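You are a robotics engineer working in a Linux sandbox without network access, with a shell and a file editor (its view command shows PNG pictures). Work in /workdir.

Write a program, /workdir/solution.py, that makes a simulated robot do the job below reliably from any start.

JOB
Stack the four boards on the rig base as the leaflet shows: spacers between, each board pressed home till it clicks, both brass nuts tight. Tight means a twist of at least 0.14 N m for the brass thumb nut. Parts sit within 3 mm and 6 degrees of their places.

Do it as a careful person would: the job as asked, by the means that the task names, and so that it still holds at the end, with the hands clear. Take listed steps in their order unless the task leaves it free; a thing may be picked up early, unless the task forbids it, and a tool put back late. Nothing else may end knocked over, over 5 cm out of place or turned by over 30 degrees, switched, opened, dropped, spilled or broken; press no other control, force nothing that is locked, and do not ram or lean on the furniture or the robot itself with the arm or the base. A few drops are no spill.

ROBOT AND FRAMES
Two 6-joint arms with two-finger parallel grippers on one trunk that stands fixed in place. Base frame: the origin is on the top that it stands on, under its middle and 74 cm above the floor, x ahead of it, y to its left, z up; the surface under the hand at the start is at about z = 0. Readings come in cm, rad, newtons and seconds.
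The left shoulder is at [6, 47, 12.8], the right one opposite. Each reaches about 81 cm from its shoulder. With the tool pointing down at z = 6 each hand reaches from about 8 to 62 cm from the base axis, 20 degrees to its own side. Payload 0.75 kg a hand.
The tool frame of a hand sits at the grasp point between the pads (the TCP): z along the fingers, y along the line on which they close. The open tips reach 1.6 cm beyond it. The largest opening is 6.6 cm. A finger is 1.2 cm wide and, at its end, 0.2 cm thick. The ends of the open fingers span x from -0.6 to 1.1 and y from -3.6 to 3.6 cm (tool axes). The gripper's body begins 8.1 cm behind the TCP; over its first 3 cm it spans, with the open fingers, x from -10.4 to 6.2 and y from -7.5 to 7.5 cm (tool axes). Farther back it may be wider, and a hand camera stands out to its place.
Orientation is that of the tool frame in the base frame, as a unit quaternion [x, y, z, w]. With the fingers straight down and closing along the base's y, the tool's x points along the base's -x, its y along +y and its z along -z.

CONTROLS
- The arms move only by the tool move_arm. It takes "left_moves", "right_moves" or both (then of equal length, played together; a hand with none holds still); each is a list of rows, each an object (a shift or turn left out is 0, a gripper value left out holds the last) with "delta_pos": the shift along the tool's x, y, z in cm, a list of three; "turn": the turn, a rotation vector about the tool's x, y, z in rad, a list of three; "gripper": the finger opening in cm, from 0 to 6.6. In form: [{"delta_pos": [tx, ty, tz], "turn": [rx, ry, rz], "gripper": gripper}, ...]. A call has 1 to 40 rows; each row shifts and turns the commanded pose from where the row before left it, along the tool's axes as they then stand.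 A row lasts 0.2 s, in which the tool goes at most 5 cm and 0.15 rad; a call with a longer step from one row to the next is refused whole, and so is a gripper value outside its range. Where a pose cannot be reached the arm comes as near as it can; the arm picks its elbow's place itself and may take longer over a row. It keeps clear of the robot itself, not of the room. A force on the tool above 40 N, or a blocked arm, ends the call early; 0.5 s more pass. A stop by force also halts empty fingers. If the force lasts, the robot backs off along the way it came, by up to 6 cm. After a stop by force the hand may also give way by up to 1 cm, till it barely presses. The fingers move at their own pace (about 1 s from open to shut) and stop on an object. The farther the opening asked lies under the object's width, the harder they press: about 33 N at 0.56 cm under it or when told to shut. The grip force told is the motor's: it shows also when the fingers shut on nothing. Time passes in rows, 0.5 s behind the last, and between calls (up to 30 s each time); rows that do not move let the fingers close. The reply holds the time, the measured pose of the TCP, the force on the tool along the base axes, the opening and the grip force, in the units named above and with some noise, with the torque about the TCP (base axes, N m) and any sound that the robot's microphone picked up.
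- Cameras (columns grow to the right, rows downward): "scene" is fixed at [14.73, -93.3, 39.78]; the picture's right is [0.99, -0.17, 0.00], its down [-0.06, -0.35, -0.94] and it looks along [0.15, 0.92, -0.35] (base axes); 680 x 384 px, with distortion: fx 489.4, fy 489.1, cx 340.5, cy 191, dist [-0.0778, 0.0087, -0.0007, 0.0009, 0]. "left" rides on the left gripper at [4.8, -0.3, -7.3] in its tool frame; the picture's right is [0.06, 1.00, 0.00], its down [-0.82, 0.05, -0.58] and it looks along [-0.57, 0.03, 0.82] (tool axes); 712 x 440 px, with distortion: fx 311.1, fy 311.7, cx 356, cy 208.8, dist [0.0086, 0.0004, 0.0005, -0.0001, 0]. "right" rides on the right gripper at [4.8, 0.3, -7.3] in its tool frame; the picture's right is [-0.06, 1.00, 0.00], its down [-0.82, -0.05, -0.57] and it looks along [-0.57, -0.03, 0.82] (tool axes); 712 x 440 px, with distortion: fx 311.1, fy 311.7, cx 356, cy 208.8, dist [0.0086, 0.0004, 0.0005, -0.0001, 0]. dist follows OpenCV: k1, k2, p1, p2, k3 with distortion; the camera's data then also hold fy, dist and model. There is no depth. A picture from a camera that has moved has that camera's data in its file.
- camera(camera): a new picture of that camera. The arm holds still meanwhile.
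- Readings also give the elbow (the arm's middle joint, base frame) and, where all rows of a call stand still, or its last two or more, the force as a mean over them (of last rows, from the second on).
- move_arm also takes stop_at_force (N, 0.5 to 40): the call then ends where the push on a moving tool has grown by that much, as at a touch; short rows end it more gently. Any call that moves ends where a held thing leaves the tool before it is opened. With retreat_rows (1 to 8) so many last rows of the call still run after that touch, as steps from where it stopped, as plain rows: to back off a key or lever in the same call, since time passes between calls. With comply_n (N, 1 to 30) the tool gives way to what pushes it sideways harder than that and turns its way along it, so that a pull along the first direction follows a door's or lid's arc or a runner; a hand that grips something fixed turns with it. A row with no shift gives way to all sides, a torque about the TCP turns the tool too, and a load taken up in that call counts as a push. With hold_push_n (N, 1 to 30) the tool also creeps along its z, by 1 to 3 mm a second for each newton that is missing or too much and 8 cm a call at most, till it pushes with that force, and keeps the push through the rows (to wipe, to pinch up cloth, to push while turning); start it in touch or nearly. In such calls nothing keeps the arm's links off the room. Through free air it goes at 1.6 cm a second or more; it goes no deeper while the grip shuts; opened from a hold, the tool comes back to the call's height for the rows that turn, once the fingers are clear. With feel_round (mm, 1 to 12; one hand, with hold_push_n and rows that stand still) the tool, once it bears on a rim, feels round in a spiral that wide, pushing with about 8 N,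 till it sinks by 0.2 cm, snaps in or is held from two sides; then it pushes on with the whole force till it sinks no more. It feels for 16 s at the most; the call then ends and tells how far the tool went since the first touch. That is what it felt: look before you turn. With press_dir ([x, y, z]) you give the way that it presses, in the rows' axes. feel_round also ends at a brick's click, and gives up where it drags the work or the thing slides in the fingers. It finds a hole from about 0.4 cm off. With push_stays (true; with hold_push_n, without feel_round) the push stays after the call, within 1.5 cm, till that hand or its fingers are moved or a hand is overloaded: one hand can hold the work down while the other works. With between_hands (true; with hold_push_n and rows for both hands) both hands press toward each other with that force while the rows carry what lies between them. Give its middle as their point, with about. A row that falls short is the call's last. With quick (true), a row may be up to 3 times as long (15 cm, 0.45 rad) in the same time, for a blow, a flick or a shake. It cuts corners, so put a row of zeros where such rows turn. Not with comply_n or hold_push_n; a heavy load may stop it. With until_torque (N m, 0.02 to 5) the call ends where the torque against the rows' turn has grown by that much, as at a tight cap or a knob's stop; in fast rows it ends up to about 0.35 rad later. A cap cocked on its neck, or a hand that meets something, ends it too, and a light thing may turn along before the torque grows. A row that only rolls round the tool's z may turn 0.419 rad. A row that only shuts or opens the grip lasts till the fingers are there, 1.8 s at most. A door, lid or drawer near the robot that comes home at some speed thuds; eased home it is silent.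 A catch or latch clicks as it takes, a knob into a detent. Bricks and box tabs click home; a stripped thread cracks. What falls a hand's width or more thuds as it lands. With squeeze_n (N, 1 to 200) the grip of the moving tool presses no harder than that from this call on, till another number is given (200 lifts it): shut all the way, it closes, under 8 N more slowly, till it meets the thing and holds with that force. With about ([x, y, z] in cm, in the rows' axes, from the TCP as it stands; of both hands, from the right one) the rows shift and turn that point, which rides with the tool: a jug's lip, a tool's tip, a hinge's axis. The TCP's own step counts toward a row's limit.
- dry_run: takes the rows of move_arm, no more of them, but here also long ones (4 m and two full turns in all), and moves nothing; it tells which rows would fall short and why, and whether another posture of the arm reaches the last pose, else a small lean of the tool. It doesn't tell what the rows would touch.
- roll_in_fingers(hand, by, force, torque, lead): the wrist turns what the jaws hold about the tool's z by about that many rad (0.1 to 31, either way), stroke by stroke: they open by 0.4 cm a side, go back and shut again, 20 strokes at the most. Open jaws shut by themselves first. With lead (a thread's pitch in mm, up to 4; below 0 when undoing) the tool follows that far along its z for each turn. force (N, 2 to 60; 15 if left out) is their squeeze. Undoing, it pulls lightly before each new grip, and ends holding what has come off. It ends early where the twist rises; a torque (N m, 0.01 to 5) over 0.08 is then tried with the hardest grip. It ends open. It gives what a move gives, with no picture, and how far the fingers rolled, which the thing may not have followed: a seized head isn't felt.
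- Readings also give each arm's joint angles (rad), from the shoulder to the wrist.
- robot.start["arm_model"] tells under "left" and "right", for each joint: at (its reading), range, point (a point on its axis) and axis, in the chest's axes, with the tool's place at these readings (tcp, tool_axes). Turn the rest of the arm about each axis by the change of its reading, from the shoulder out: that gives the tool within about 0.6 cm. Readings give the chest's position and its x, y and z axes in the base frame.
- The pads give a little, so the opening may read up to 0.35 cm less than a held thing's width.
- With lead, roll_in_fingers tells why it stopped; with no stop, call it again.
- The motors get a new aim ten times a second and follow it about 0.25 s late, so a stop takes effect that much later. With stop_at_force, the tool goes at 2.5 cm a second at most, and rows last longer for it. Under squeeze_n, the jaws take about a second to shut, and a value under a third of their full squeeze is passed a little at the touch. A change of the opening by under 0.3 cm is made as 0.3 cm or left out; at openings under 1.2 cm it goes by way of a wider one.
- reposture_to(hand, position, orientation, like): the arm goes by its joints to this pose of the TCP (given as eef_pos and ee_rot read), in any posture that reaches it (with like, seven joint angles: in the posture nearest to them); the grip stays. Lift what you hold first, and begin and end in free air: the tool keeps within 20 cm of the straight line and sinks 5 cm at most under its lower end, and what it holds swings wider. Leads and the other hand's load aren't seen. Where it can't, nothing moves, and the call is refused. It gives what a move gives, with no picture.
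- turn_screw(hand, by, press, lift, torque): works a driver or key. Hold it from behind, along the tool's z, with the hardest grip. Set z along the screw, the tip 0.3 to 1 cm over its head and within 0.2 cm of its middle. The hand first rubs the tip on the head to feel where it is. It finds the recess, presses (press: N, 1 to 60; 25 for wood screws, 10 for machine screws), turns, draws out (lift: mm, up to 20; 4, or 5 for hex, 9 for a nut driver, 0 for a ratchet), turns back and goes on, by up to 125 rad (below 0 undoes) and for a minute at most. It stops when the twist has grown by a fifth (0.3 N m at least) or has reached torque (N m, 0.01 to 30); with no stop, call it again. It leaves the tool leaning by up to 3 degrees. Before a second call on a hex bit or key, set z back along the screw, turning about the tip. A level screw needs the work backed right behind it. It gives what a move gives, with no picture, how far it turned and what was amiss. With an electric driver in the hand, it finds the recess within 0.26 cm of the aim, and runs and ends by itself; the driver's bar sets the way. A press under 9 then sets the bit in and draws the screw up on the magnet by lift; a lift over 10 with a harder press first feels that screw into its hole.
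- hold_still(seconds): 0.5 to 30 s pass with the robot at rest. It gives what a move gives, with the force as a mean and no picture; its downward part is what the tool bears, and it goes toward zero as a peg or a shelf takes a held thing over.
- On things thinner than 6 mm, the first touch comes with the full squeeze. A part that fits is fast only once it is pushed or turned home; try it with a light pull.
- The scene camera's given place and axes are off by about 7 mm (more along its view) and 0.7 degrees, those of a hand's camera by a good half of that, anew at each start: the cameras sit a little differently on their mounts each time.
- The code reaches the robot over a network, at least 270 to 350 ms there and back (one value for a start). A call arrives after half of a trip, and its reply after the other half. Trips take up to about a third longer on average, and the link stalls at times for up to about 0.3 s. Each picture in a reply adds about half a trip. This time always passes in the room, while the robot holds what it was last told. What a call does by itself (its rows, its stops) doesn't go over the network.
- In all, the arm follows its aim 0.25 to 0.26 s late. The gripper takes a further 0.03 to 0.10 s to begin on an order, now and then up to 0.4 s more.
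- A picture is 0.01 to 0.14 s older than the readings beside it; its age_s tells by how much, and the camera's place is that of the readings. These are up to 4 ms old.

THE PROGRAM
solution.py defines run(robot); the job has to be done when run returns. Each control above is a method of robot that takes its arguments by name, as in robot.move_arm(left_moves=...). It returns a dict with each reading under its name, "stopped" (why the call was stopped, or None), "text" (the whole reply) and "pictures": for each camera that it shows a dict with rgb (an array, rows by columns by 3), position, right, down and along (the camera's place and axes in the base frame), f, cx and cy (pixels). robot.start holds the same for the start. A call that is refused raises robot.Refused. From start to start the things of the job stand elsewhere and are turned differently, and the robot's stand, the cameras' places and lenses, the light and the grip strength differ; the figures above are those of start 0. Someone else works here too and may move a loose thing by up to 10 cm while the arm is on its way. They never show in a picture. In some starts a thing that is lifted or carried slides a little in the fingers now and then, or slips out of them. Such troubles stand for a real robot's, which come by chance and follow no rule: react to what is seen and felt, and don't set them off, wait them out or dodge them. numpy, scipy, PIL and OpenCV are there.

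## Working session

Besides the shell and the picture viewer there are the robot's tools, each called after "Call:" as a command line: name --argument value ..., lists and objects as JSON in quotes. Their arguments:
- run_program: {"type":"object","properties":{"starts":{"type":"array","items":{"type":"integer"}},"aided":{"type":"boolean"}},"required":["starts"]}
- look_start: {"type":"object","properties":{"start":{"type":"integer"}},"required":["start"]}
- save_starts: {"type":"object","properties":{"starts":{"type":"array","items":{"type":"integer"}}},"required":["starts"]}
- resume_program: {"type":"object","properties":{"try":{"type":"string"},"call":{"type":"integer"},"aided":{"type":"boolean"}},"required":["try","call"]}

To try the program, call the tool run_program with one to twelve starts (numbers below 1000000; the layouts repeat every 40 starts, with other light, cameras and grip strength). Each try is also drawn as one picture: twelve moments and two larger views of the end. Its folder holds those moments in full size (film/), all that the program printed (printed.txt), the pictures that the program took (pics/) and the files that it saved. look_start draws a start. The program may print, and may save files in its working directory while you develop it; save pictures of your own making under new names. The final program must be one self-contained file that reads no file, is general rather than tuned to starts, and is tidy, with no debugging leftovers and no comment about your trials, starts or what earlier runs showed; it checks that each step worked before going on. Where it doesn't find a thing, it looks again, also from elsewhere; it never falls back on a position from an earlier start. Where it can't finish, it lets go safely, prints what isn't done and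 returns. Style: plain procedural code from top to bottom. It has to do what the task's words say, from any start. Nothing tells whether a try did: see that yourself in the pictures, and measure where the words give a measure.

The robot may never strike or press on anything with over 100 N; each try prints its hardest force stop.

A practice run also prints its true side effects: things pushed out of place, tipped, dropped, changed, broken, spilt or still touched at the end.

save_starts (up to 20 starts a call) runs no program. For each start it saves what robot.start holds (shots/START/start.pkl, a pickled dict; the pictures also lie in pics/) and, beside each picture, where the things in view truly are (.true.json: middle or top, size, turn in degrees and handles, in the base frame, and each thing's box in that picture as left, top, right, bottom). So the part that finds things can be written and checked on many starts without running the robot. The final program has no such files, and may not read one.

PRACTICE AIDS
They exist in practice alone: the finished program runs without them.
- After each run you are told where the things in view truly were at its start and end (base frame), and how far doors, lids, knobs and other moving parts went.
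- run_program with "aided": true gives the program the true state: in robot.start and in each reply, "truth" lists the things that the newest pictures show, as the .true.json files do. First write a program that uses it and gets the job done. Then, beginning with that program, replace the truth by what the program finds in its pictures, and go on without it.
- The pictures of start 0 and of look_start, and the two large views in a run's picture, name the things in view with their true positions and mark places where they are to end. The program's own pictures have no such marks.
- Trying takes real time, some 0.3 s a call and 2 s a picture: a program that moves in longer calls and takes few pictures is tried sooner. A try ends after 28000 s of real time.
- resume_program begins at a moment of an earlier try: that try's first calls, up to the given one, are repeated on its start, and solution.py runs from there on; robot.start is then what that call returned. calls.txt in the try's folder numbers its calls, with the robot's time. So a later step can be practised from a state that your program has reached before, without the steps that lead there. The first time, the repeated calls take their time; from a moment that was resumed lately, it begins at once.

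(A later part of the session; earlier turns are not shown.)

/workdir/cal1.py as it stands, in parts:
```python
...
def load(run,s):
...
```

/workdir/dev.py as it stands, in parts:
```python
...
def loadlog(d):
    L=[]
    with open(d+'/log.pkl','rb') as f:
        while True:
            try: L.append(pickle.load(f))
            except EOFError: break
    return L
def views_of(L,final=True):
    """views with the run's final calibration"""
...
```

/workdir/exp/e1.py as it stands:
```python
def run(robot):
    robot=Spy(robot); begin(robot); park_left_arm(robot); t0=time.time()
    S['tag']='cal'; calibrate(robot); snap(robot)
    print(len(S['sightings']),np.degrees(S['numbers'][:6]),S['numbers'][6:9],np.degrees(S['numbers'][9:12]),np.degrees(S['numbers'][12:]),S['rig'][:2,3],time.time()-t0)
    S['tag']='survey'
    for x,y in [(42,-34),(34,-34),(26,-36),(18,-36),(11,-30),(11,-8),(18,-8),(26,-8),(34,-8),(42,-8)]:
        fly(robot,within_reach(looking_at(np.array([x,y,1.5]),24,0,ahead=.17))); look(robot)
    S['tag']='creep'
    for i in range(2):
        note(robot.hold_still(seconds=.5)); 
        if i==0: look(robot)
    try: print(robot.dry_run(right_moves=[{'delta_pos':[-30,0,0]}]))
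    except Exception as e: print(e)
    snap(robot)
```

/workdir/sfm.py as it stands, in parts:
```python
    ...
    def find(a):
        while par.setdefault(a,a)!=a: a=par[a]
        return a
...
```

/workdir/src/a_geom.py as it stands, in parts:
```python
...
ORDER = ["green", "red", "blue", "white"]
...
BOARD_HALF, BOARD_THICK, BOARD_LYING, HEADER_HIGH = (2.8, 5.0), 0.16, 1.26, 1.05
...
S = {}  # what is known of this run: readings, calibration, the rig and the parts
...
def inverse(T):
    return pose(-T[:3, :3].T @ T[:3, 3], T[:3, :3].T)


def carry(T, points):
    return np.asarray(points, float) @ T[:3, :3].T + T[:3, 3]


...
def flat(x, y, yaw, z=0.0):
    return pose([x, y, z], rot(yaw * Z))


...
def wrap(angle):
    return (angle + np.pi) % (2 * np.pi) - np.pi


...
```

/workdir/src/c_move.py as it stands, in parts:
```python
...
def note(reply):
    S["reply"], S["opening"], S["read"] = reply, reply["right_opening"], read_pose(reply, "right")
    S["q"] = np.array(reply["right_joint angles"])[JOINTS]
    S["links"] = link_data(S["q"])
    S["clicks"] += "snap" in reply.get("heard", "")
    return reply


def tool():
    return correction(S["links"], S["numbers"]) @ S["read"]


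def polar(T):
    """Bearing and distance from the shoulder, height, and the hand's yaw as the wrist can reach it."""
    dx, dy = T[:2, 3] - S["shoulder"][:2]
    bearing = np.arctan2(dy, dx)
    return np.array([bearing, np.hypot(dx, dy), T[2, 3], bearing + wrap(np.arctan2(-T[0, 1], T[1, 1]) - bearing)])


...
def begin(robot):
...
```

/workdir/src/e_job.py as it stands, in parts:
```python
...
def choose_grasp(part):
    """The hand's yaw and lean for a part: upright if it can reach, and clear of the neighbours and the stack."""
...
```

View /workdir/start0/pics/000_scene.png

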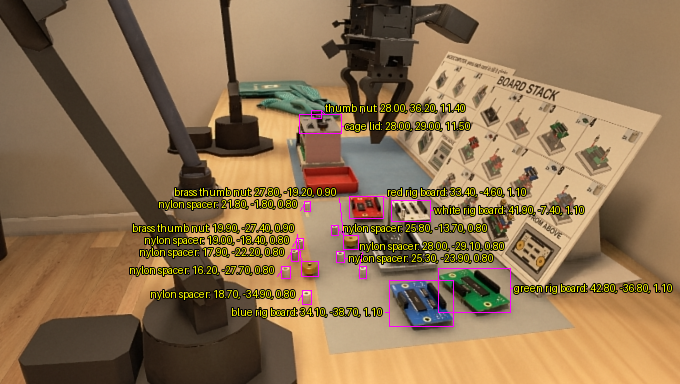

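```bash
cd /workdir && cat tmp/v2.py; tail -n 25 runs/018_start5/trace.txt | cut -c1-200; echo; tail -n 22 runs/018_start25/trace.txt | cut -c1-200
```

```text
import sys; sys.path.insert(0,'/workdir')
from dev import *
L=loadlog(sys.argv[1]); a,b=int(sys.argv[2]),int(sys.argv[3])
for e in L:
    if e[0]=='call' and a<=e[1]<=b and 'right_eef_pos' in e[4]:
        r=[x for x in e[4].get('truth',[]) if x['name']=='rig base']
        print(e[1],len(e[3].get('right_moves',[])),e[4]['right_eef_pos'],e[4]['right_wrist_force'],'op',e[4]['right_opening'],'q5',e[4]['right_joint angles'][6],r and (r[0]['centre'][:2],r[0]['yaw']))
  File "solution.py", line 1132, in run
    try: _run(robot)
         ~~~~^^^^^^^
  File "solution.py", line 1066, in run
    build(robot)
    ~~~~~^^^^^^^
  File "solution.py", line 1057, in build
    put_spacer(robot, rod)
    ~~~~~~~~~~^^^^^^^^^^^^
  File "solution.py", line 1111, in g
    try: return f(robot, *a, **k)
                ~^^^^^^^^^^^^^^^^
  File "solution.py", line 956, in put_spacer
    held = bring(robot, "spacer", rod, seat + 0.1)
  File "solution.py", line 939, in bring
    held = thread(robot, pick(robot, kind), rod)
                         ~~~~^^^^^^^^^^^^^
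  File "solution.py", line 1111, in g
    try: return f(robot, *a, **k)
                ~^^^^^^^^^^^^^^^^
  File "solution.py", line 805, in pick
    raise Failed(f"the {kind} could not be picked up")
<run_path>.Failed: the spacer could not be picked up

end 300

    build(robot)
    ~~~~~^^^^^^^
  File "solution.py", line 1058, in build
    put_board(robot, colour)
    ~~~~~~~~~^^^^^^^^^^^^^^^
  File "solution.py", line 1111, in g
    try: return f(robot, *a, **k)
                ~^^^^^^^^^^^^^^^^
  File "solution.py", line 966, in put_board
    bring(robot, colour, 0, top - BOARD_THICK + 0.4)
    ~~~~~^^^^^^^^^^^^^^^^^^^^^^^^^^^^^^^^^^^^^^^^^^^
  File "solution.py", line 939, in bring
    held = thread(robot, pick(robot, kind), rod)
                         ~~~~^^^^^^^^^^^^^
  File "solution.py", line 1111, in g
    try: return f(robot, *a, **k)
                ~^^^^^^^^^^^^^^^^
  File "solution.py", line 805, in pick
    raise Failed(f"the {kind} could not be picked up")
<run_path>.Failed: the white could not be picked up

end 381
```

```bash
cd /workdir && cat tmp/v3.py; cat mont.py; cat zoom.py
```

```text
import sys; sys.path.insert(0,'/workdir')
from dev import *
ims=[]
for d in sys.argv[1:]:
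    L=loadlog(d); V=views_of(L,final=False)
    calls={e[1]:e for e in L if e[0]=='call'}
    for v in V:
        if v['tag']=='pick':
            nxt=calls.get(v['n']+2)
            if nxt and nxt[2]=='camera':
                S.update(v['S']); im=bgr(v['rgb'])
                cv2.putText(im,'%s %d op%.1f'%(d[-7:],v['n'],v['opening']),(5,20),0,0.8,(255,0,255),2); ims.append(cv2.resize(im,None,fx=.45,fy=.45,interpolation=cv2.INTER_AREA))
print(len(ims))
ims=ims[:32]
while len(ims)%4: ims.append(ims[0]*0)
cv2.imwrite('tmp/o.png',np.vstack([np.hstack(ims[i:i+4]) for i in range(0,len(ims),4)]))
import sys,cv2,numpy as np
def mont(files,out,cols=3,scale=1.0,labels=None):
    ims=[cv2.imread(f) if isinstance(f,str) else f for f in files]
    ims=[cv2.resize(i,None,fx=scale,fy=scale,interpolation=cv2.INTER_CUBIC if scale>1 else cv2.INTER_AREA) for i in ims]
    h=max(i.shape[0] for i in ims);w=max(i.shape[1] for i in ims)
    rows=(len(ims)+cols-1)//cols
    M=np.zeros((rows*h,cols*w,3),np.uint8)
    for k,i in enumerate(ims):
        i=i.copy()
        l=labels[k] if labels else (files[k][-30:] if isinstance(files[k],str) else str(k))
        cv2.putText(i,l,(3,14),0,0.45,(255,0,255),1)
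        M[k//cols*h:k//cols*h+i.shape[0],k%cols*w:k%cols*w+i.shape[1]]=i
    cv2.imwrite(out,M)
if __name__=='__main__':
    mont(sys.argv[4:],sys.argv[1],int(sys.argv[2]),float(sys.argv[3]))
import cv2,numpy as np
def zoom(im,x0,y0,w,h,s=4,grid=20,gamma=1.0):
    c=np.zeros((h,w,3),np.uint8); H,W=im.shape[:2]
    xa,ya,xb,yb=max(x0,0),max(y0,0),min(x0+w,W),min(y0+h,H)
    c[ya-y0:yb-y0,xa-x0:xb-x0]=im[ya:yb,xa:xb]
    c=((c/255.)**gamma*255).astype(np.uint8)
    c=cv2.resize(c,None,fx=s,fy=s,interpolation=cv2.INTER_CUBIC)
    if grid:
        for x in range((x0+grid-1)//grid*grid,x0+w,grid):
            X=int((x-x0+.5)*s); cv2.line(c,(X,0),(X,8),(0,255,255),1); cv2.putText(c,str(x),(X-10,30),0,.35,(0,255,255))
        for y in range((y0+grid-1)//grid*grid,y0+h,grid):
            Y=int((y-y0+.5)*s); cv2.line(c,(0,Y),(8,Y),(0,255,255),1); cv2.putText(c,str(y),(10,Y+4),0,.35,(0,255,255))
    return c
```

```bash
cd /workdir && python3 tmp/v2.py runs/018_start5 262 300 | cut -c1-130 | head -50; python3 tmp/v3.py runs/018_start5 runs/018_start25
```

```text
262 2 [18.83, -41.61, 4.12] [-0.2, -1.4, 2.6] op 2.5 q5 -0.005 ([35.5, -22.0], -90.0)
263 2 [18.82, -41.61, 4.11] [1.3, -2.5, 2.3] op 2.5 q5 -0.005 ([35.5, -22.0], -90.0)
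264 4 [18.78, -41.58, 4.1] [-1.1, 1.4, 2.8] op 2.5 q5 -0.007 ([35.5, -22.0], -90.0)
265 3 [18.77, -41.57, 4.09] [1.9, 3.0, 0.5] op 2.5 q5 -0.009 ([35.5, -22.0], -90.0)
266 1 [18.73, -41.55, 4.08] [1.0, 2.5, 0.3] op 0.0 q5 -0.017 ([35.5, -22.0], -90.0)
267 1 [18.77, -41.67, 4.08] [-0.2, -1.1, 2.7] op 2.5 q5 -0.012 ([35.5, -22.0], -90.0)
268 2 [18.76, -41.67, 4.07] [-0.7, -2.7, 2.2] op 2.5 q5 -0.012 ([35.5, -22.0], -90.0)
269 9 [19.58, -41.56, 7.13] [1.1, -0.6, 2.9] op 2.5 q5 -0.031 ([35.5, -22.0], -90.0)
271 3 [18.91, -41.79, 4.37] [0.2, -0.1, 2.9] op 2.5 q5 -0.031 ([35.5, -22.0], -90.0)
272 3 [18.9, -41.79, 4.33] [1.2, -0.9, 3.3] op 2.5 q5 -0.031 ([35.5, -22.0], -90.0)
273 2 [18.89, -41.8, 4.32] [0.1, -0.1, 2.6] op 2.5 q5 -0.031 ([35.5, -22.0], -90.0)
274 2 [18.9, -41.78, 4.32] [0.6, -0.5, 2.4] op 2.5 q5 -0.031 ([35.5, -22.0], -90.0)
275 2 [18.89, -41.78, 4.31] [0.0, -0.2, 2.9] op 2.5 q5 -0.031 ([35.5, -22.0], -90.0)
276 2 [18.88, -41.79, 4.3] [0.7, -0.2, 2.6] op 2.5 q5 -0.031 ([35.5, -22.0], -90.0)
277 2 [18.87, -41.79, 4.29] [0.3, 0.1, 2.1] op 2.5 q5 -0.031 ([35.5, -22.0], -90.0)
278 2 [18.86, -41.79, 4.28] [1.2, 0.3, 2.4] op 2.5 q5 -0.031 ([35.5, -22.0], -90.0)
279 2 [18.85, -41.8, 4.27] [-0.4, -0.2, 2.9] op 2.5 q5 -0.031 ([35.5, -22.0], -90.0)
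280 5 [18.82, -41.81, 4.26] [0.2, -0.9, 2.1] op 2.5 q5 -0.031 ([35.5, -22.0], -90.0)
281 3 [18.81, -41.81, 4.25] [-0.8, -0.1, 2.0] op 2.5 q5 -0.031 ([35.5, -22.0], -90.0)
282 1 [18.77, -41.85, 4.16] [-0.5, -1.7, 0.5] op 0.0 q5 -0.031 ([35.5, -22.0], -90.0)
283 1 [18.78, -41.84, 4.19] [4.6, -1.0, -1.2] op 2.5 q5 -0.03 ([35.5, -22.0], -90.0)
284 2 [18.78, -41.84, 4.19] [4.2, -0.1, -1.2] op 2.5 q5 -0.03 ([35.5, -22.0], -90.0)
285 9 [19.8, -41.53, 6.9] [0.7, 0.7, 3.9] op 2.5 q5 -0.031 ([35.5, -22.0], -90.0)
287 3 [18.91, -41.72, 4.34] [0.9, -0.5, 3.1] op 2.5 q5 -0.021 ([35.5, -22.0], -90.0)
288 3 [18.85, -41.7, 4.27] [1.0, 0.2, 2.4] op 2.5 q5 -0.021 ([35.5, -22.0], -90.0)
289 2 [18.84, -41.7, 4.26] [2.4, -0.3, 2.6] op 2.5 q5 -0.021 ([35.5, -22.0], -90.0)
290 2 [18.82, -41.71, 4.25] [1.8, 0.6, 2.3] op 2.5 q5 -0.021 ([35.5, -22.0], -90.0)
291 2 [18.81, -41.71, 4.24] [1.4, -0.5, 1.8] op 2.5 q5 -0.021 ([35.5, -22.0], -90.0)
292 2 [18.8, -41.72, 4.23] [1.4, 0.5, 1.7] op 2.5 q5 -0.021 ([35.5, -22.0], -90.0)
293 2 [18.79, -41.71, 4.24] [2.2, -0.2, 1.6] op 2.5 q5 -0.021 ([35.5, -22.0], -90.0)
294 2 [18.78, -41.71, 4.23] [1.8, -0.1, 2.4] op 2.5 q5 -0.021 ([35.5, -22.0], -90.0)
295 2 [18.77, -41.71, 4.23] [2.4, 0.1, 1.6] op 2.5 q5 -0.021 ([35.5, -22.0], -90.0)
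296 4 [18.76, -41.72, 4.22] [0.6, 0.2, 1.7] op 2.5 q5 -0.021 ([35.5, -22.0], -90.0)
297 3 [18.76, -41.72, 4.22] [1.1, 0.1, 1.3] op 2.5 q5 -0.021 ([35.5, -22.0], -90.0)
298 1 [18.73, -41.63, 4.21] [-1.1, 1.3, 1.0] op 0.0 q5 -0.026 ([35.5, -22.0], -90.0)
299 1 [18.68, -41.66, 4.11] [-2.0, 0.9, 0.5] op 2.5 q5 -0.028 ([35.5, -22.0], -90.0)
300 2 [18.69, -41.67, 4.11] [-2.5, -0.2, 0.5] op 2.5 q5 -0.028 ([35.5, -22.0], -90.0)
15
```

View /workdir/tmp/o.png

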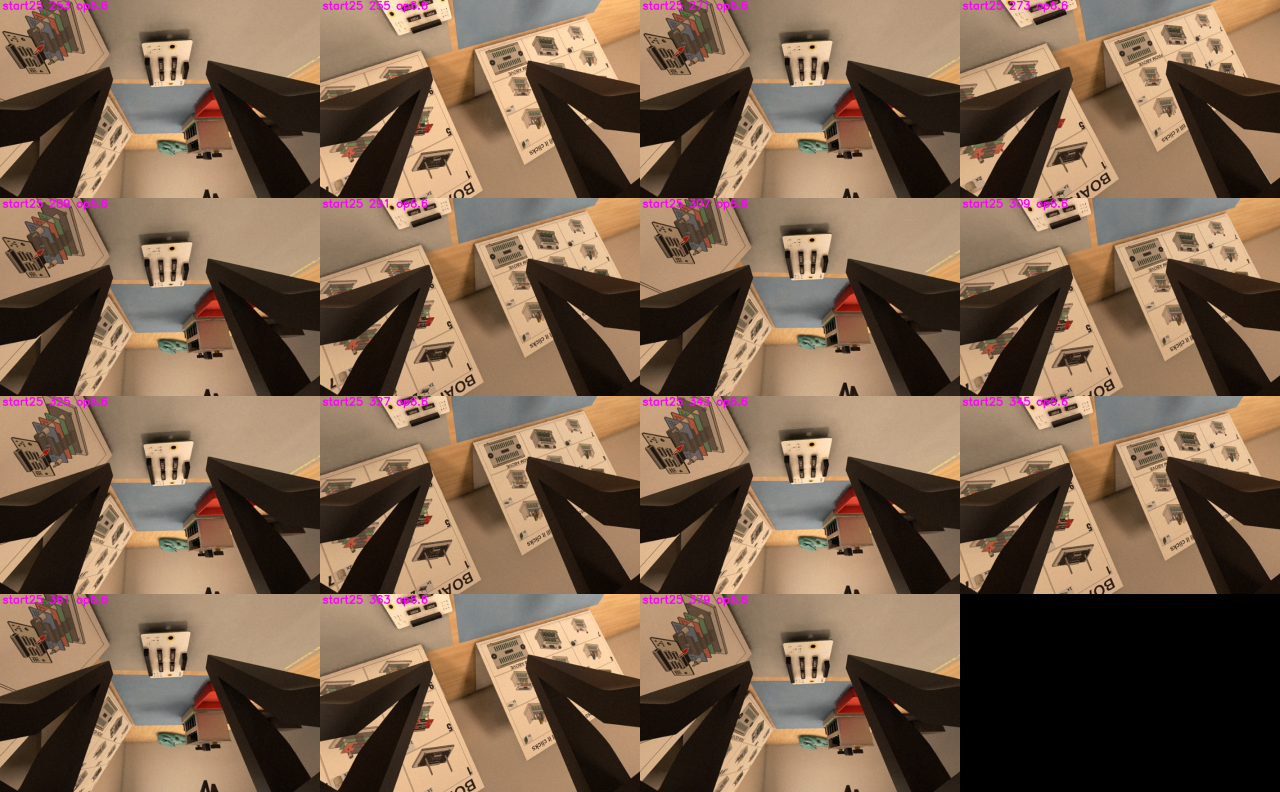

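```bash
cd /workdir && python3 - <<'E'
from dev import *
L=loadlog('runs/018_start5')
for e in L:
    if e[0]=='call' and e[1] in (271,272,280,281): print(e[1],e[3],e[4]['text'][:700],'\n')
E
ls runs/018_start5 runs/018_start5/film
```

```text
271 {'right_moves': [{'delta_pos': [0.37476272801838606, 0.192267788010966, 1.701879102097878], 'turn': [-0.0012152557533923552, 8.434570007374208e-05, -0.0042540406377687134]}, {'delta_pos': [0.37452679321557536, 0.18812747252427897, 1.7023245207317348], 'turn': [-0.001214074463429702, 8.984878890577365e-05, -0.004254265257766757]}, {}]} clock: 435.6
left_eef_pos: [39.47, 46.87, 20.16]
left_ee_rot: [0.001, 1.0, 0.002, -0.01]
left_wrist_force: [0.1, -0.2, -0.3]
left_ft_torque: [0.04, -0.01, -0.03]
left_opening: 6.6
left_gripper_force: 0.2
left_joint angles: [0.005, -0.065, 0.0, 1.735, -0.003, 1.492, 0.003]
left_elbow: [10.0, 47.0, 43.11]
right_eef_pos: [18.91, -41.79, 4.37]
right_ee_rot: [-0.25, 0.968, -0.022, -0.002]
right_wrist_force: [0.2, -0.1, 2.9]
right_ft_torque: [-0.08, 0.07, -0.09]
right_opening: 2.5
right_gripper_force: 0.1
right_joint angles: [0.447, -0.543, 0.0, 2.726, -0.052, 0.972, -0.031]
right_elbow: [-3.4, -51.48, 41.6]
right hand out of reach, approached as far as the arm can: row 2 (row 2: the arm would mee 

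272 {'right_moves': [{'delta_pos': [0.3636412973033951, 0.15209914522186097, 0.8040378428936747], 'turn': [-1.1768535151309481e-05, 0.017605964390301623, -0.003483022339286175]}, {'delta_pos': [0.34889789692006357, 0.1533305739732569, 0.8103122783819922], 'turn': [-1.1768535151312117e-05, 0.017605964390301626, -0.00348302233928622]}, {}]} clock: 436.7
left_eef_pos: [39.47, 46.87, 20.16]
left_ee_rot: [0.001, 1.0, 0.002, -0.01]
left_wrist_force: [0.8, 0.1, -0.2]
left_ft_torque: [-0.02, 0.03, 0.0]
left_opening: 6.6
left_gripper_force: 0.1
left_joint angles: [0.005, -0.065, 0.0, 1.735, -0.003, 1.492, 0.003]
left_elbow: [10.0, 47.0, 43.11]
right_eef_pos: [18.9, -41.79, 4.33]
right_ee_rot: [-0.25, 0.968, -0.022, -0.002]
right_wrist_force: [1.2, -0.9, 3.3]
right_ft_torque: [-0.08, 0.08, 0.0]
right_opening: 2.5
right_gripper_force: 0.1
right_joint angles: [0.447, -0.541, 0.0, 2.726, -0.052, 0.97, -0.031]
right_elbow: [-3.3, -51.51, 41.62]
right hand out of reach, approached as far as the arm can: row 1 (row 1: the arm would meet the  

280 {'right_moves': [{'delta_pos': [0.008881083493364805, 0.05562275127890359, 0.6078083498276066], 'turn': [-0.0003672616645991704, 0.0009073646472407289, -0.0017042913858135228]}, {'delta_pos': [0.00823494712272499, 0.05541410668705282, 0.6078365048678547], 'turn': [-0.0003672616645991754, 0.0009073646472407273, -0.0017042913858134339]}, {'delta_pos': [0.0075891420441243085, 0.05520435095398568, 0.607863996945691], 'turn': [-0.00036726166459917205, 0.0009073646472407279, -0.0017042913858135115]}, {'delta_pos': [0.006943670752153075, 0.05499348488994116, 0.6078908259549192], 'turn': [-0.00036726166459917194, 0.0009073646472407262, -0.001704291385813472]}, {}], 'stop_at_force': 25} clock: 445.3
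left_eef_pos: [39.47, 46.87, 20.16]
left_ee_rot: [0.001, 1.0, 0.002, -0.01]
left_wrist_force: [-0.1, 0.3, -0.1]
left_ft_torque: [0.02, -0.02, 0.02]
left_opening: 6.6
left_gripper_force: 0.1
left_joint angles: [0.005, -0.065, 0.0, 1.735, -0.003, 1.492, 0.003]
left_elbow: [10.0, 47.0, 43.11]
right_eef_pos: [18.82, -41.81, 4.26]
right_ee_rot: [-0.251, 0.968, -0.022, -0.003]
right_wrist_force: [0.2, -0.9, 2.1]
right_ft_torque: [-0.06, 0.03, -0.03]
right_opening: 2.5
right_gripper_force: 0.1
right_joint angles: [0.447, -0.541, 0.0, 2.73, -0.052, 0.969, -0.031]
right_elbow: [-3.3, -51.51, 41.62]
right hand out of reach, approached as far as the arm can: row 1 (row 1: the arm would mee 

281 {'right_moves': [{'delta_pos': [0.002767923887653012, 0.10709822414700909, 1.2103586640304622], 'turn': [-0.0007394923960727839, 0.0018234627157116383, -0.0034095432067279153]}, {'delta_pos': [0.00019716356995402862, 0.10620819660476144, 1.2104402367371088], 'turn': [-0.0007394923960727852, 0.0018234627157116404, -0.003409543206728002]}, {}]} clock: 446.4
left_eef_pos: [39.47, 46.87, 20.16]
left_ee_rot: [0.001, 1.0, 0.002, -0.01]
left_wrist_force: [-0.5, 0.1, -0.6]
left_ft_torque: [0.03, -0.01, 0.0]
left_opening: 6.6
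left_gripper_force: 0.1
left_joint angles: [0.005, -0.065, 0.0, 1.735, -0.003, 1.492, 0.003]
left_elbow: [10.0, 47.0, 43.11]
right_eef_pos: [18.81, -41.81, 4.25]
right_ee_rot: [-0.251, 0.968, -0.022, -0.003]
right_wrist_force: [-0.8, -0.1, 2.0]
right_ft_torque: [-0.09, 0.03, 0.01]
right_opening: 2.5
right_gripper_force: 0.0
right_joint angles: [0.447, -0.541, 0.0, 2.73, -0.052, 0.969, -0.031]
right_elbow: [-3.3, -51.51, 41.62]
right hand out of reach, approached as far as the arm can: row 1 (row 1: the arm would meet 

runs/018_start5:
calls.txt
film
film.png
log.pkl
pics
printed.txt
solution.py
trace.txt

runs/018_start5/film:
00_0s.png
01_29s.png
02_66s.png
03_86s.png
04_110s.png
05_139s.png
06_174s.png
07_219s.png
08_274s.png
09_325s.png
10_401s.png
11_470s.png
```

```bash
cd /workdir && python3 - <<'E'
from dev import *
L=loadlog('runs/018_start5')
for e in L:
    if e[0]=='call' and e[1] in (271,): print(e[4]['text'][600:1100],'\n')
s=[e for e in L if e[0]=='state'][-1][2]
print(s['shoulder']); 
for k in ('point','axis','at','range'): print(k,np.array(s['arm'][k]))
import glob
for d in sorted(glob.glob('runs/01[068]*')):
    try: L=loadlog(d)
    except: continue
    for e in L:
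        if e[0]=='call' and 'out of reach' in e[4].get('text',''):
            t=e[4]['text']; i=t.find('out of reach'); 
            if 'start5' not in d: print(d,e[1],e[4].get('right_eef_pos'),t[i+40:i+190])
E
```

```text
48, 41.6]
right hand out of reach, approached as far as the arm can: row 2 (row 2: the arm would meet the robot's body; short by 0.7 cm and 0.0 rad)
right joints allow a turn about the tool's z of: [0.349, 0.0]
chest position: [-0.0, 0.0, 12.8]
chest axes: [[1.0, 0.0, 0.0], [0.0, 1.0, 0.0], [0.0, 0.0, 1.0]] 

[  6.  -47.   12.8]
point [[  6.   -47.    -4.8 ]
 [  6.   -47.     0.  ]
 [  6.   -47.     0.  ]
 [  7.56 -46.1   30.54]
 [ 24.11 -36.56  36.46]
 [ 32.38 -31.79  39.42]
 [ 32.22 -31.9   28.95]]
axis [[ 0.    0.    1.  ]
 [-0.5   0.87  0.  ]
 [ 0.    0.    0.  ]
 [-0.5   0.87  0.  ]
 [ 0.83  0.48  0.3 ]
 [-0.5   0.87 -0.  ]
 [-0.02 -0.01 -1.  ]]
at [ 0.52 -0.14  0.    1.41 -0.    1.89  0.52]
range [[-3.05  3.05]
 [-1.82  1.22]
 [ 0.    0.  ]
 [ 0.03  3.11]
 [-3.05  3.05]
 [-1.83  2.2 ]
 [-3.05  3.05]]
runs/010_start1 1 [28.02, -31.14, 29.91] rm can: row 1 (row 1: the arm is stretched; short by 1.0 cm and 0.0 rad)
right_eef_pos: [28.02, -31.14, 29.91]
right_ee_rot: [0.0, 1.0, -0.005, -0.008
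runs/010_start1 11 [32.93, -16.55, 13.88] rm can: row 5 (row 5: the arm would meet the other arm; short by 1.0 cm and 0.105 rad)
right joints allow a turn about the tool's z of: [0.873, -5.061
runs/010_start1 41 [22.88, -6.93, 23.8] rm can: row 1 (row 1: the arm would meet the other arm; short by 0.8 cm and 0.0 rad)
right joints allow a turn about the tool's z of: [1.745, -0.175]

runs/010_start1 43 [22.91, -6.91, 23.8] rm can: row 1 (row 1: the arm would meet the other arm; short by 2.0 cm and 0.017 rad)
right joints allow a turn about the tool's z of: [1.745, -0.175
runs/010_start1 49 [25.15, -12.33, 13.25] rm can: row 15 (row 15: the arm would meet the other arm; short by 1.3 cm and 0.07 rad)
right joints allow a turn about the tool's z of: [1.92, -4.014
runs/010_start1 51 [25.05, -12.32, 13.68] rm can: row 2 (row 2: the arm would meet the other arm; short by 2.3 cm and 0.087 rad)
right joints allow a turn about the tool's z of: [1.92, -4.014]
runs/010_start1 59 [35.52, -7.39, 12.74] rm can: row 15 (row 15: the arm would meet the other arm; short by 1.7 cm and 0.0 rad)
right joints allow a turn about the tool's z of: [3.84, 0.0]
ch
runs/010_start14 1 [39.05, -43.83, 26.61] rm can: row 5 (row 5: joint 5 at its end (1 is at the shoulder); short by 1.1 cm and 0.0 rad)
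right_eef_pos: [39.05, -43.83, 26.61]
right_ee_rot: [0.0
runs/010_start19 1 [39.43, -46.92, 20.46] rm can: row 4 (row 4: joint 5 at its end (1 is at the shoulder); short by 0.5 cm and 0.0 rad)
right_eef_pos: [39.43, -46.92, 20.46]
right_ee_rot: [0.0
runs/010_start19 9 [28.45, -10.85, 14.3] rm can: row 8 (row 8: the arm would meet the other arm; short by 0.8 cm and 0.087 rad)
right joints allow a turn about the tool's z of: [1.396, -4.712
runs/010_start19 11 [29.83, -11.01, 14.34] rm can: row 4 (row 4: the arm would meet the other arm; short by 0.4 cm and 0.087 rad)
right joints allow a turn about the tool's z of: [1.222, -4.712
runs/010_start19 13 [29.85, -10.99, 14.36] rm can: row 1 (row 1: the arm would meet the other arm; short by 0.5 cm and 0.052 rad)
right joints allow a turn about the tool's z of: [1.222, -4.712
runs/010_start19 23 [37.59, -12.19, 13.69] rm can: row 11 (row 11: the arm would meet the other arm; short by 0.4 cm and 0.087 rad)
right joints allow a turn about the tool's z of: [4.014, -1.9
runs/010_start27 1 [39.42, -46.81, 20.17] rm can: row 4 (row 4: the arm is stretched; short by 1.1 cm and 0.0 rad)
right_eef_pos: [39.42, -46.81, 20.17]
right_ee_rot: [0.001, 1.0, 0.001, -0.01
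runs/010_start27 23 [36.81, -11.26, 14.1] rm can: row 10 (row 10: the arm would meet the other arm; short by 0.4 cm and 0.087 rad)
right joints allow a turn about the tool's z of: [4.014, -1.9
runs/010_start36 1 [28.71, -42.16, 26.25] rm can: row 2 (row 2: the arm is stretched; short by 0.6 cm and 0.0 rad)
right_eef_pos: [28.71, -42.16, 26.25]
right_ee_rot: [-0.001, 1.0, -0.002, -0.
runs/010_start36 11 [28.79, -14.98, 14.15] rm can: row 6 (row 6: the arm would meet the other arm; short by 0.8 cm and 0.087 rad)
right joints allow a turn about the tool's z of: [0.698, -5.411
runs/010_start36 25 [31.33, -19.39, 14.31] rm can: row 13 (row 13: the arm would meet the other arm; short by 0.2 cm and 0.07 rad)
right joints allow a turn about the tool's z of: [3.665, -2.26
runs/010_start36 41 [24.53, -7.17, 23.87] rm can: row 2 (row 2: the arm would meet the other arm; short by 1.9 cm and 0.017 rad)
right joints allow a turn about the tool's z of: [1.92, -0.349]
runs/010_start36 43 [24.55, -7.16, 23.88] rm can: row 1 (row 1: the arm would meet the other arm; short by 1.9 cm and 0.017 rad)
right joints allow a turn about the tool's z of: [1.92, -0.349]
runs/010_start36 58 [32.38, -11.7, 12.97] rm can: row 15 (row 15: the arm would meet the other arm; short by 2.6 cm and 0.0 rad)
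right joints allow a turn about the tool's z of: [3.665, -2.443
runs/010_start36 62 [36.61, -10.14, 13.03] rm can: row 14 (row 14: the arm would meet the other arm; short by 1.5 cm and 0.0 rad)
right joints allow a turn about the tool's z of: [3.665, -2.269
runs/018_start17 93 [5.02, -1.91, 16.58] rm can: row 11 (row 11: the arm would meet the robot's body; short by 2.2 cm and 0.052 rad)
right joints allow a turn about the tool's z of: [0.0, -0.
runs/018_start17 94 [5.03, -1.98, 16.6] rm can: row 1 (row 1: the arm would meet the robot's body; short by 2.0 cm and 0.052 rad)
right joints allow a turn about the tool's z of: [0.0, -0.34
```

View /workdir/runs/018_start5/film/11_470s.png

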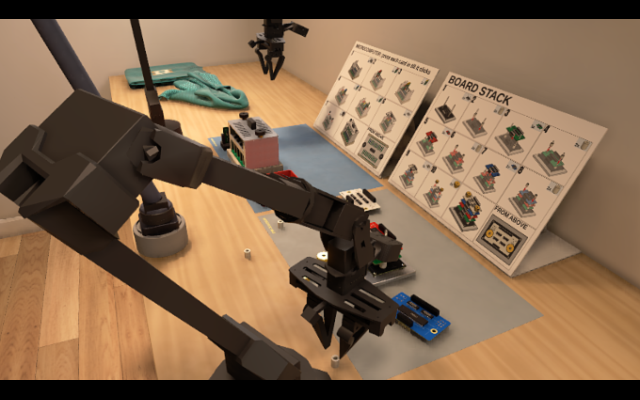

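```bash
cd /workdir && for s in 018_start35 018_start36; do echo == $s; grep -E "inch|torque|twist|tighten|rolled" runs/$s/trace.txt | awk '{ if ($2=="inch") printf "%s/%s ", $3,$4; else if ($2=="rolled") printf "| op %s\n",$4; else if ($1=="!") printf "[STOP] "; else print $0 }' | cut -c1-260; done; grep -l dry_run exp/*.py runs/*/calls.txt 2>/dev/null | head
```

```text
== 018_start35
313 tighten -1 t 586.0
-2.71/0.00 -2.67/-0.03 | op 2.30
-2.70/-0.04 -2.67/0.04 | op 2.22
-2.71/0.02 -2.67/-0.01 | op 2.22
-2.72/-0.02 -2.68/0.00 | op 2.22
-2.71/0.00 -2.67/-0.04 | op 2.22
-2.70/-0.04 -2.66/-0.02 | op 2.22
-2.70/-0.04 -2.67/-0.02 [STOP] 1.82/0.25 1.85/0.28 1.90/0.21 1.94/0.24 1.98/0.20 | op 2.30
387 tighten 1 t 752.5
-2.70/0.00 -2.67/0.02 | op 2.38
-2.68/-0.08 -2.65/-0.01 | op 2.38
-2.72/0.06 -2.67/0.01 | op 2.38
-2.71/0.01 -2.67/-0.01 | op 2.38
-2.72/0.04 -2.67/-0.03 | op 2.38
-2.71/0.06 -2.67/0.06 | op 2.38
-2.71/-0.07 -2.67/-0.01 [STOP] 2.67/0.04 2.71/0.06 2.76/-0.03 2.79/0.02 | op 2.07
-2.70/0.10 -2.66/0.13 -2.61/-0.11 -2.58/-0.04 | op 0.00
-2.65/0.16 -2.62/0.19 -2.58/0.23 -2.54/0.24 -2.50/0.30 -2.46/0.23 | op 2.30
== 018_start36
306 tighten -1 t 553.9
-2.71/0.00 -2.68/0.04 | op 2.35
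-2.71/0.00 -2.66/-0.03 | op 2.34
-2.70/0.00 -2.67/-0.01 | op 2.21
-2.71/0.00 -2.67/0.03 | op 2.21
-2.70/0.02 -2.66/-0.00 | op 2.21
-2.70/-0.03 -2.66/-0.03 | op 2.21
-2.69/-0.00 -2.65/0.02 [STOP] 2.25/0.35 2.30/0.49 | op 2.25
387 tighten 1 t 740.1
-2.69/0.00 -2.65/-0.01 | op 2.21
-2.70/-0.02 -2.66/0.00 | op 2.21
-2.71/-0.03 -2.67/-0.01 | op 2.21
-2.72/0.05 -2.67/-0.03 | op 2.21
-2.71/0.00 -2.66/0.00 | op 2.22
-2.70/0.01 -2.67/0.02 | op 2.21
-2.71/-0.01 -2.67/-0.01 [STOP] 2.44/0.36 2.48/0.40 | op 2.24
exp/e1.py
runs/008_start0/calls.txt
runs/008_start25/calls.txt
```

```bash
cd /workdir && for d in runs/016* runs/018*; do echo -n "$(basename $d): "; grep -E " load " $d/trace.txt | sed 's/[][]/ /g' | awk '{ m=sqrt($5*$5+$7*$7); if (m>1.2 || $9>3 || $9<-3) printf "%s:(%s,%s,%s°) ", $1,$5,$7,$9; n++ } END {print " n="n}' | cut -c1-250; done
```

```text
016_start0: 39:(-1.5,0.8,0.3°) 60:(-1.8,0.6,-0.°) 79:(-2.7,0.2,0.6°) 108:(-1.2,0.6,0.°) 130:(-1.1,0.5,-0.1°) 181:(-1.3,0.1,-1.3°) 202:(-1.3,0.1,1.7°) 225:(-2.,0.1,0.2°) 254:(-1.2,0.2,-1.3°) 275:(-1.4,0.8,0.1°) 298:(-1.4,-0.4,0.1°)  n=17
016_start1: 46:(-1.3,-0.1,-0.8°) 128:(-1.4,-0.4,-0.8°) 147:(-1.3,0.4,-0.6°) 309:(-0.7,9.,0.1°) 338:(-1.1,0.5,0.4°)  n=18
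016_start3: 83:(-1.6,-0.2,-0.6°) 104:(0.1,-1.4,-0.1°) 157:(-1.1,0.6,-0.9°) 238:(-1.3,1.,-1.°) 313:(-1.2,0.9,-0.9°) 451:(-0.,0.4,3.2°)  n=18
018_start14: 47:(-1.1,0.6,-0.9°) 71:(0.3,-0.1,3.1°) 234:(0.3,0.2,-3.5°) 252:(0.3,-0.1,4.1°)  n=25
018_start17:  n=5
018_start19: 42:(0.2,-0.2,3.1°) 72:(1.2,0.8,-0.1°)  n=5
018_start2: 46:(-1.9,0.3,-0.1°)  n=5
018_start25: 113:(0.4,-0.1,3.5°) 123:(-1.,0.7,1.4°) 142:(-2.7,-0.9,-0.4°)  n=22
018_start27: 80:(1.5,0.8,-0.2°)  n=5
018_start35: 48:(0.1,-0.,3.5°) 65:(0.1,-0.,4.°) 78:(1.3,0.8,-0.3°) 282:(1.,4.5,-1.3°)  n=26
018_start36: 141:(1.,-1.,-0.4°)  n=26
018_start4: 52:(0.6,-0.4,4.3°)  n=5
018_start5: 47:(0.1,0.1,4.°) 107:(0.1,-0.,3.9°) 125:(-7.2,-0.,-1.1°) 141:(-1.3,0.7,-0.1°)  n=14
018_start6: 38:(0.5,0.1,3.1°) 64:(2.,0.4,1.9°)  n=5
018_start9: 163:(0.9,0.2,4.1°) 183:(0.8,-0.,4.7°) 194:(-1.2,0.3,-0.1°)  n=17
```

```bash
cd /workdir && cat > tmp/held.py <<'E'
import sys; sys.path.insert(0,'/workdir')
from dev import *
# true part position in the (calibrated) tool frame for each view with a load
NAME={'spacer':'nylon spacer','nut':'brass thumb nut'}
for d in sys.argv[1:]:
    L=loadlog(d); V=views_of(L,final=False)
    calls={e[1]:e for e in L if e[0]=='call'}
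    out=[]
    for v in V:
        k=v['S'].get('load')
        if not k: continue
        tr=calls[v['n']][4].get('truth') or []
        nm=NAME.get(k,k+' rig board')
        P=[carry(inverse(v['tool']),carry(v['S']['own'],t['centre'])) for t in tr if t['name']==nm]
        if not P: out.append('%d:%s?'%(v['n'],k[0])); continue
        p=min(P,key=np.linalg.norm)
        out.append('%d:%s(%.1f,%.1f)'%(v['n'],k[0],p[0],p[2]))
    print(d[5:],' '.join(out))
E
python3 tmp/held.py runs/016_start1 runs/018_start35 runs/018_start5 runs/018_start14; grep -n -B1 -A3 dry_run exp/e1.py | head -30; grep -A6 -i "dry" runs/008_start0/printed.txt | head -30
```

```text
11-        if i==0: look(robot)
12:    try: print(robot.dry_run(right_moves=[{'delta_pos':[-30,0,0]}]))
13-    except Exception as e: print(e)
14-    snap(robot)Traceback (most recent call last):
  File "/workdir/tmp/held.py", line 14, in <module>
    P=[carry(inverse(v['tool']),carry(v['S']['own'],t['centre'])) for t in tr if t['name']==nm]
                                      ~~~~~~^^^^^^^
KeyError: 'own'
```

```bash
cd /workdir && sed -i "s/carry(v\['S'\]\['own'\],t\['centre'\])/carry(v['S'].get('own',np.eye(4)),t['centre'])/" tmp/held.py && python3 tmp/held.py runs/016_start1 runs/018_start35 runs/018_start5 runs/018_start14; python3 - <<'E'
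from dev import *
import glob
for d in ('runs/008_start0',):
    print(open(d+'/printed.txt').read()[-900:])
E
```

```text
016_start1 46:s(0.3,1.2) 56:s(0.2,1.1) 67:s(0.4,1.2) 76:s(0.4,1.2) 96:g(0.2,1.1) 98:g(0.1,1.0) 128:s(0.4,1.1) 133:s(0.4,1.1) 147:s(0.5,1.2) 156:s(0.6,1.2) 170:r(0.1,0.8) 172:r(0.1,0.8) 200:s(0.4,1.5) 205:s(0.3,1.4) 216:s(0.4,1.3) 225:s(0.4,1.3) 237:b(0.1,0.9) 239:b(0.1,0.9) 262:s(0.5,1.1) 271:s(0.4,1.1) 284:s(0.4,1.1) 293:s(0.3,1.0) 309:w(0.2,2.3) 311:w(0.3,2.3) 338:n(0.3,1.1) 409:n(0.5,1.2)
018_start35 42:s(0.6,1.1) 48:s(0.6,1.2) 59:s(0.6,1.2) 65:s(0.5,1.2) 78:g(0.5,1.1) 80:g(0.5,1.1) 107:s(0.4,1.1) 113:s(0.5,1.2) 124:s(0.4,1.2) 130:s(0.5,1.2) 141:r(0.4,0.9) 143:r(0.4,0.8) 167:s(0.5,1.1) 176:s(0.5,1.2) 187:s(0.4,1.2) 193:s(0.4,1.3) 204:b(0.6,0.9) 206:b(0.6,1.0) 236:s(0.4,1.1) 241:s(0.4,1.0) 254:s(0.6,1.2) 261:s(0.7,1.1) 282:w(0.4,1.4) 284:w(0.4,1.4) 306:n(0.4,1.5) 382:n(0.4,1.3)
018_start5 42:s(0.3,1.2) 47:s(0.3,1.2) 58:s(0.2,1.1) 63:s(0.3,1.1) 75:g(0.3,0.8) 77:g(0.4,0.9) 101:s(0.3,1.2) 107:s(0.4,1.1) 120:s(0.5,1.2) 125:s(0.5,1.2) 141:r(0.3,1.0) 143:r(0.3,1.1) 165:s(0.3,1.2) 170:s(0.3,1.3)
018_start14 47:s(0.2,1.2) 53:s(0.2,1.2) 65:s(0.7,1.1) 71:s(0.7,1.1) 82:g(0.3,0.8) 84:g(0.2,0.9) 105:s(0.3,1.2) 112:s(0.3,1.2) 123:s(0.4,1.3) 130:s(0.5,1.3) 141:r(0.3,1.0) 143:r(0.3,1.0) 169:s(0.4,1.1) 174:s(0.4,1.1) 185:s(0.3,1.2) 190:s(0.3,1.3) 201:b(0.3,0.9) 203:b(0.3,0.9) 226:s(0.4,1.3) 234:s(0.4,1.3) 245:s(0.3,1.2) 252:s(0.3,1.2) 265:w(0.3,0.7) 267:w(0.3,0.7) 288:n(0.4,1.3)
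 'size': [10.0, 5.6, 2.3], 'yaw': -94.0, 'tilt': 0, 'foot_top_z': [0.0, 2.3]}, {'name': 'blue rig board', 'centre': [34.1, -38.7, 1.1], 'size': [10.0, 5.6, 2.3], 'yaw': -86.0, 'tilt': 0, 'foot_top_z': [0.0, 2.3]}, {'name': 'white rig board', 'centre': [41.9, -7.4, 1.1], 'size': [10.0, 5.6, 2.3], 'yaw': -92.0, 'tilt': 0, 'foot_top_z': [0.0, 2.3]}, {'name': 'brass thumb nut', 'centre': [27.8, -19.2, 0.9], 'size': [2.3, 2.3, 1.7], 'yaw': -92.0, 'tilt': 0, 'foot_top_z': [0.0, 1.7]}, {'name': 'brass thumb nut', 'centre': [19.9, -27.4, 0.9], 'size': [2.3, 2.3, 1.7], 'yaw': -171.0, 'tilt': 0, 'foot_top_z': [0.0, 1.7]}, {'name': 'thumb nut', 'centre': [28.0, 36.2, 11.4], 'size': [2.3, 2.3, 1.7], 'yaw': -90.0, 'tilt': 0, 'foot_top_z': [10.5, 12.2]}, {'name': 'leaflet', 'centre': [59.8, -17.4, 13.3], 'size': [42.0, 19.3, 26.5], 'yaw': -85.0, 'tilt': 0, 'foot_top_z': [0.0, 26.5]}], 'pictures': {}}
```

```bash
cd /workdir && cat > tmp/held2.py <<'E'
import sys; sys.path.insert(0,'/workdir')
from dev import *
d,nm,a,b=sys.argv[1],sys.argv[2],int(sys.argv[3]),int(sys.argv[4])
L=loadlog(d); S.update([e for e in L if e[0]=='state'][-1][2]); S['clicks']=0
for e in L:
    if e[0]=='call' and a<=e[1]<=b and 'right_eef_pos' in e[4]:
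        note(e[4]); T=tool()
        P=[(carry(inverse(T),carry(S.get('own',np.eye(4)),t['centre'])),t) for t in e[4].get('truth') or [] if nm in t['name']]
        p,t=min(P,key=lambda p:np.linalg.norm(p[0])) if P else (None,{})
        print(e[1],e[2][:4],len(e[3].get('right_moves',[])),T[:3,3],'lean %.2f'%np.arccos(-T[2,2]),'op',e[4]['right_opening'],p,t.get('centre'),t.get('tilt'),(e[4]['stopped'] or '')[:40])
E
python3 tmp/held2.py runs/016_start1 white 298 311; python3 tmp/held2.py runs/018_start35 white 270 284
```

```text
298 move 3 [44.04 -2.24  4.48] lean 0.00 op 6.6 [ 0.33 -0.05  3.38] [44.2, -2.5, 1.1] 0 
299 move 2 [44.02 -2.21  4.13] lean 0.01 op 6.6 [ 0.37 -0.1   3.03] [44.2, -2.5, 1.1] 0 
300 move 2 [43.98 -2.49  4.  ] lean 0.01 op 6.6 [ 0.05 -0.09  2.9 ] [44.2, -2.5, 1.1] 0 
301 move 2 [44.14 -2.19  4.51] lean 0.00 op 6.6 [0.41 0.04 3.41] [44.2, -2.5, 1.1] 0 
302 move 2 [43.87 -2.33  3.29] lean 0.01 op 6.6 [ 0.2  -0.23  2.19] [44.2, -2.5, 1.1] 0 
303 move 3 [44.18 -2.06  5.37] lean 0.01 op 6.6 [0.58 0.06 4.26] [44.2, -2.5, 1.1] 0 
304 move 5 [44.01 -2.31  1.73] lean 0.00 op 6.6 [ 0.26 -0.08  0.63] [44.2, -2.5, 1.1] 0 
305 move 2 [44.12 -2.27  2.5 ] lean 0.00 op 6.6 [0.32 0.03 1.4 ] [44.2, -2.5, 1.1] 0 
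306 move 1 [44.12 -2.2   2.51] lean 0.00 op 5.52 [0.39 0.02 1.41] [44.2, -2.5, 1.1] 0 
307 move 4 [44.31 -2.07  6.05] lean 0.02 op 5.52 [0.34 0.03 1.35] [44.4, -2.3, 4.7] 1 
308 move 16 [ 20.59 -25.04  19.92] lean 0.02 op 5.47 [0.34 0.1  2.32] [20.7, -25.3, 17.6] 1 
310 move 8 [ 34.36 -21.65  13.23] lean 0.01 op 5.47 [0.42 0.02 2.23] [34.5, -22.0, 11.0] 1 
270 move 3 [ 45.37 -16.64   4.03] lean 0.01 op 6.59 [ 0.44 -0.42  2.93] [45.3, -16.8, 1.1] 0 
271 move 3 [ 45.84 -16.81   4.14] lean 0.01 op 6.59 [0.28 0.09 3.04] [45.3, -16.8, 1.1] 0 
272 move 2 [ 45.79 -16.74   4.53] lean 0.01 op 6.59 [0.39 0.05 3.43] [45.3, -16.8, 1.1] 0 
273 move 2 [ 45.72 -16.83   4.53] lean 0.01 op 6.59 [ 0.3  -0.03  3.43] [45.3, -16.8, 1.1] 0 
274 move 2 [ 45.88 -16.7    4.39] lean 0.01 op 6.59 [0.39 0.14 3.29] [45.3, -16.8, 1.1] 0 
275 move 2 [ 45.66 -16.83   4.06] lean 0.00 op 6.59 [ 0.28 -0.09  2.96] [45.3, -16.8, 1.1] 0 
276 move 2 [ 45.69 -16.67   4.7 ] lean 0.01 op 6.59 [ 0.42 -0.06  3.6 ] [45.3, -16.8, 1.1] 0 
277 move 3 [ 45.85 -16.71   4.33] lean 0.01 op 6.59 [0.43 0.1  3.23] [45.3, -16.8, 1.1] 0 
278 move 4 [ 45.63 -16.76   2.14] lean 0.00 op 6.59 [ 0.34 -0.12  1.04] [45.3, -16.8, 1.1] 0 
279 move 1 [ 45.6  -16.81   2.04] lean 0.00 op 5.54 [ 0.29 -0.05  0.94] [45.2, -16.8, 1.1] 0 
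280 move 4 [ 45.4  -16.94   4.  ] lean 0.02 op 5.54 [ 0.35 -0.06  0.9 ] [45.0, -17.0, 3.1] 1 
281 move 15 [ 20.78 -24.95  19.8 ] lean 0.03 op 5.54 [ 0.28 -0.07  1.4 ] [20.5, -25.1, 18.4] 2 
283 move 9 [ 36.05 -22.14  12.31] lean 0.03 op 5.54 [ 0.34 -0.08  1.42] [35.7, -22.3, 10.9] 1 
```

```bash
cd /workdir && cat > tmp/slides.py <<'E'
import sys,glob; sys.path.insert(0,'/workdir')
from dev import *
for d in sorted(sum([glob.glob(a) for a in sys.argv[1:]],[])):
    L=loadlog(d); st=[e for e in L if e[0]=='state']
    if not st: continue
    S.update(st[-1][2]); S['clicks']=0; out=[]; n=0; prev=None
    for e in L:
        if e[0]!='call' or 'right_eef_pos' not in e[4] or not e[4].get('truth'): continue
        note(e[4]); T=tool(); op=e[4]['right_opening']
        nm='spacer' if .9<op<1.3 else 'brass' if 2<op<2.45 else 'rig board' if 5.3<op<5.7 else None
        if not nm or e[4]['right_gripper_force']<10: prev=None; continue
        P=[(carry(inverse(T),carry(S.get('own',np.eye(4)),t['centre'])),t) for t in e[4]['truth'] if nm in t['name']]
        if not P: continue
        p,t=min(P,key=lambda p:np.linalg.norm(p[0]))
        if np.linalg.norm(p)>3.5: continue
        if prev is None: n+=1
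        elif np.linalg.norm(p-prev)>0.3: out.append('%d(t%d,#%d) %s %s z%.0f tilt%s'%(e[1],e[4]['clock'],n,nm[:5],(p-prev).round(1),T[2,3],t.get('tilt')))
        prev=p
    print(d[5:],n,'; '.join(out)[:400])
E
python3 tmp/slides.py 'runs/01[2-8]*'
```

```text
012_start0 1 
013_start0 3 395(t622,#1) brass [-0.2  0.3 -0.1] z11 tilt0
014_start0 2 
015_start0 9 394(t628,#2) brass [-0.3 -0.  -0.1] z11 tilt0; 426(t721,#8) brass [-0.3 -0.1 -0.1] z11 tilt0; 431(t730,#9) brass [-0.8  0.1  0. ] z11 tilt1
016_start0 21 372(t667,#20) brass [-0.5  0.  -0.1] z11 tilt0
016_start1 30 308(t519,#12) rig b [-0.   0.1  1. ] z20 tilt1
016_start3 30 495(t978,#29) brass [-0.5  0.  -0.1] z11 tilt0
017_start1 1 
018_start14 21 
018_start17 3 
018_start19 3 79(t191,#3) rig b [0.3 0.  0.1] z17 tilt31
018_start2 3 
018_start25 11 
018_start27 3 
018_start35 30 281(t535,#12) rig b [-0.1 -0.   0.5] z20 tilt2; 442(t887,#28) brass [-0.5  0.1 -0.1] z11 tilt0
018_start36 28 
018_start4 3 
018_start5 7 
018_start6 3 
018_start9 9 
```

```bash
cd /workdir && ls shots/0 shots/0/pics && cat > tmp/reach.py <<'E'
import sys,glob; sys.path.insert(0,'/workdir')
from dev import *
class R: pass
for s in range(40):
    f='shots/%d/start.pkl'%s
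    if not os.path.exists(f): continue
    r=R(); r.start=pickle.load(open(f,'rb')); begin(r)
    T={}
    for j in glob.glob('shots/%d/pics/*.true.json'%s):
        d=json.load(open(j)); d=d if isinstance(d,list) else d.get('things',d)
        for t in d: T[(t['name'],tuple(t['centre']))]=t
    T=list(T.values()); rig=[t for t in T if t['name']=='rig base'][0]
    S['rig']=flat(*rig['centre'][:2],np.radians(rig['yaw']+90))
    for t in T:
        k={'nylon spacer':'spacer','brass thumb nut':'nut'}.get(t['name'], t['name'].split()[0] if 'rig board' in t['name'] else None)
        if k: S['parts'].append(dict(kind=k,place=flat(*t['centre'][:2],np.radians(t['yaw']+90),BOARD_LYING if k in ORDER else 0),score=1))
    out=[]
    for p in S['parts']:
        S['level']=ORDER.index(p['kind']) if p['kind'] in ORDER else 0
        d=polar(p['place'])[1]
        if p['kind'] in ORDER or d<19 or d>57:
            try: y,l=choose_grasp(p)
            except Failed: y,l=9,9
            if abs(l)>0.05 or d<19: out.append('%s d%.0f y%.1f l%.1f'%(p['kind'][:3],d,wrap(y-polar(p['place'])[0]),l))
    print(s,len(S['parts']),'rig',rig['centre'][:2],rig['yaw'],'d%.0f'%polar(S['rig'])[1],'|',', '.join(out))
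E
python3 tmp/reach.py
```

```text
shots/0:
pics
start.pkl

shots/0/pics:
000_left.json
000_left.png
000_left.true.json
000_right.json
000_right.png
000_right.true.json
000_scene.json
000_scene.png
000_scene.true.jsonTraceback (most recent call last):
  File "/workdir/tmp/reach.py", line 12, in <module>
    T=list(T.values()); rig=[t for t in T if t['name']=='rig base'][0]
                            ~~~~~~~~~~~~~~~~~~~~~~~~~~~~~~~~~~~~~~~^^^
IndexError: list index out of range
```

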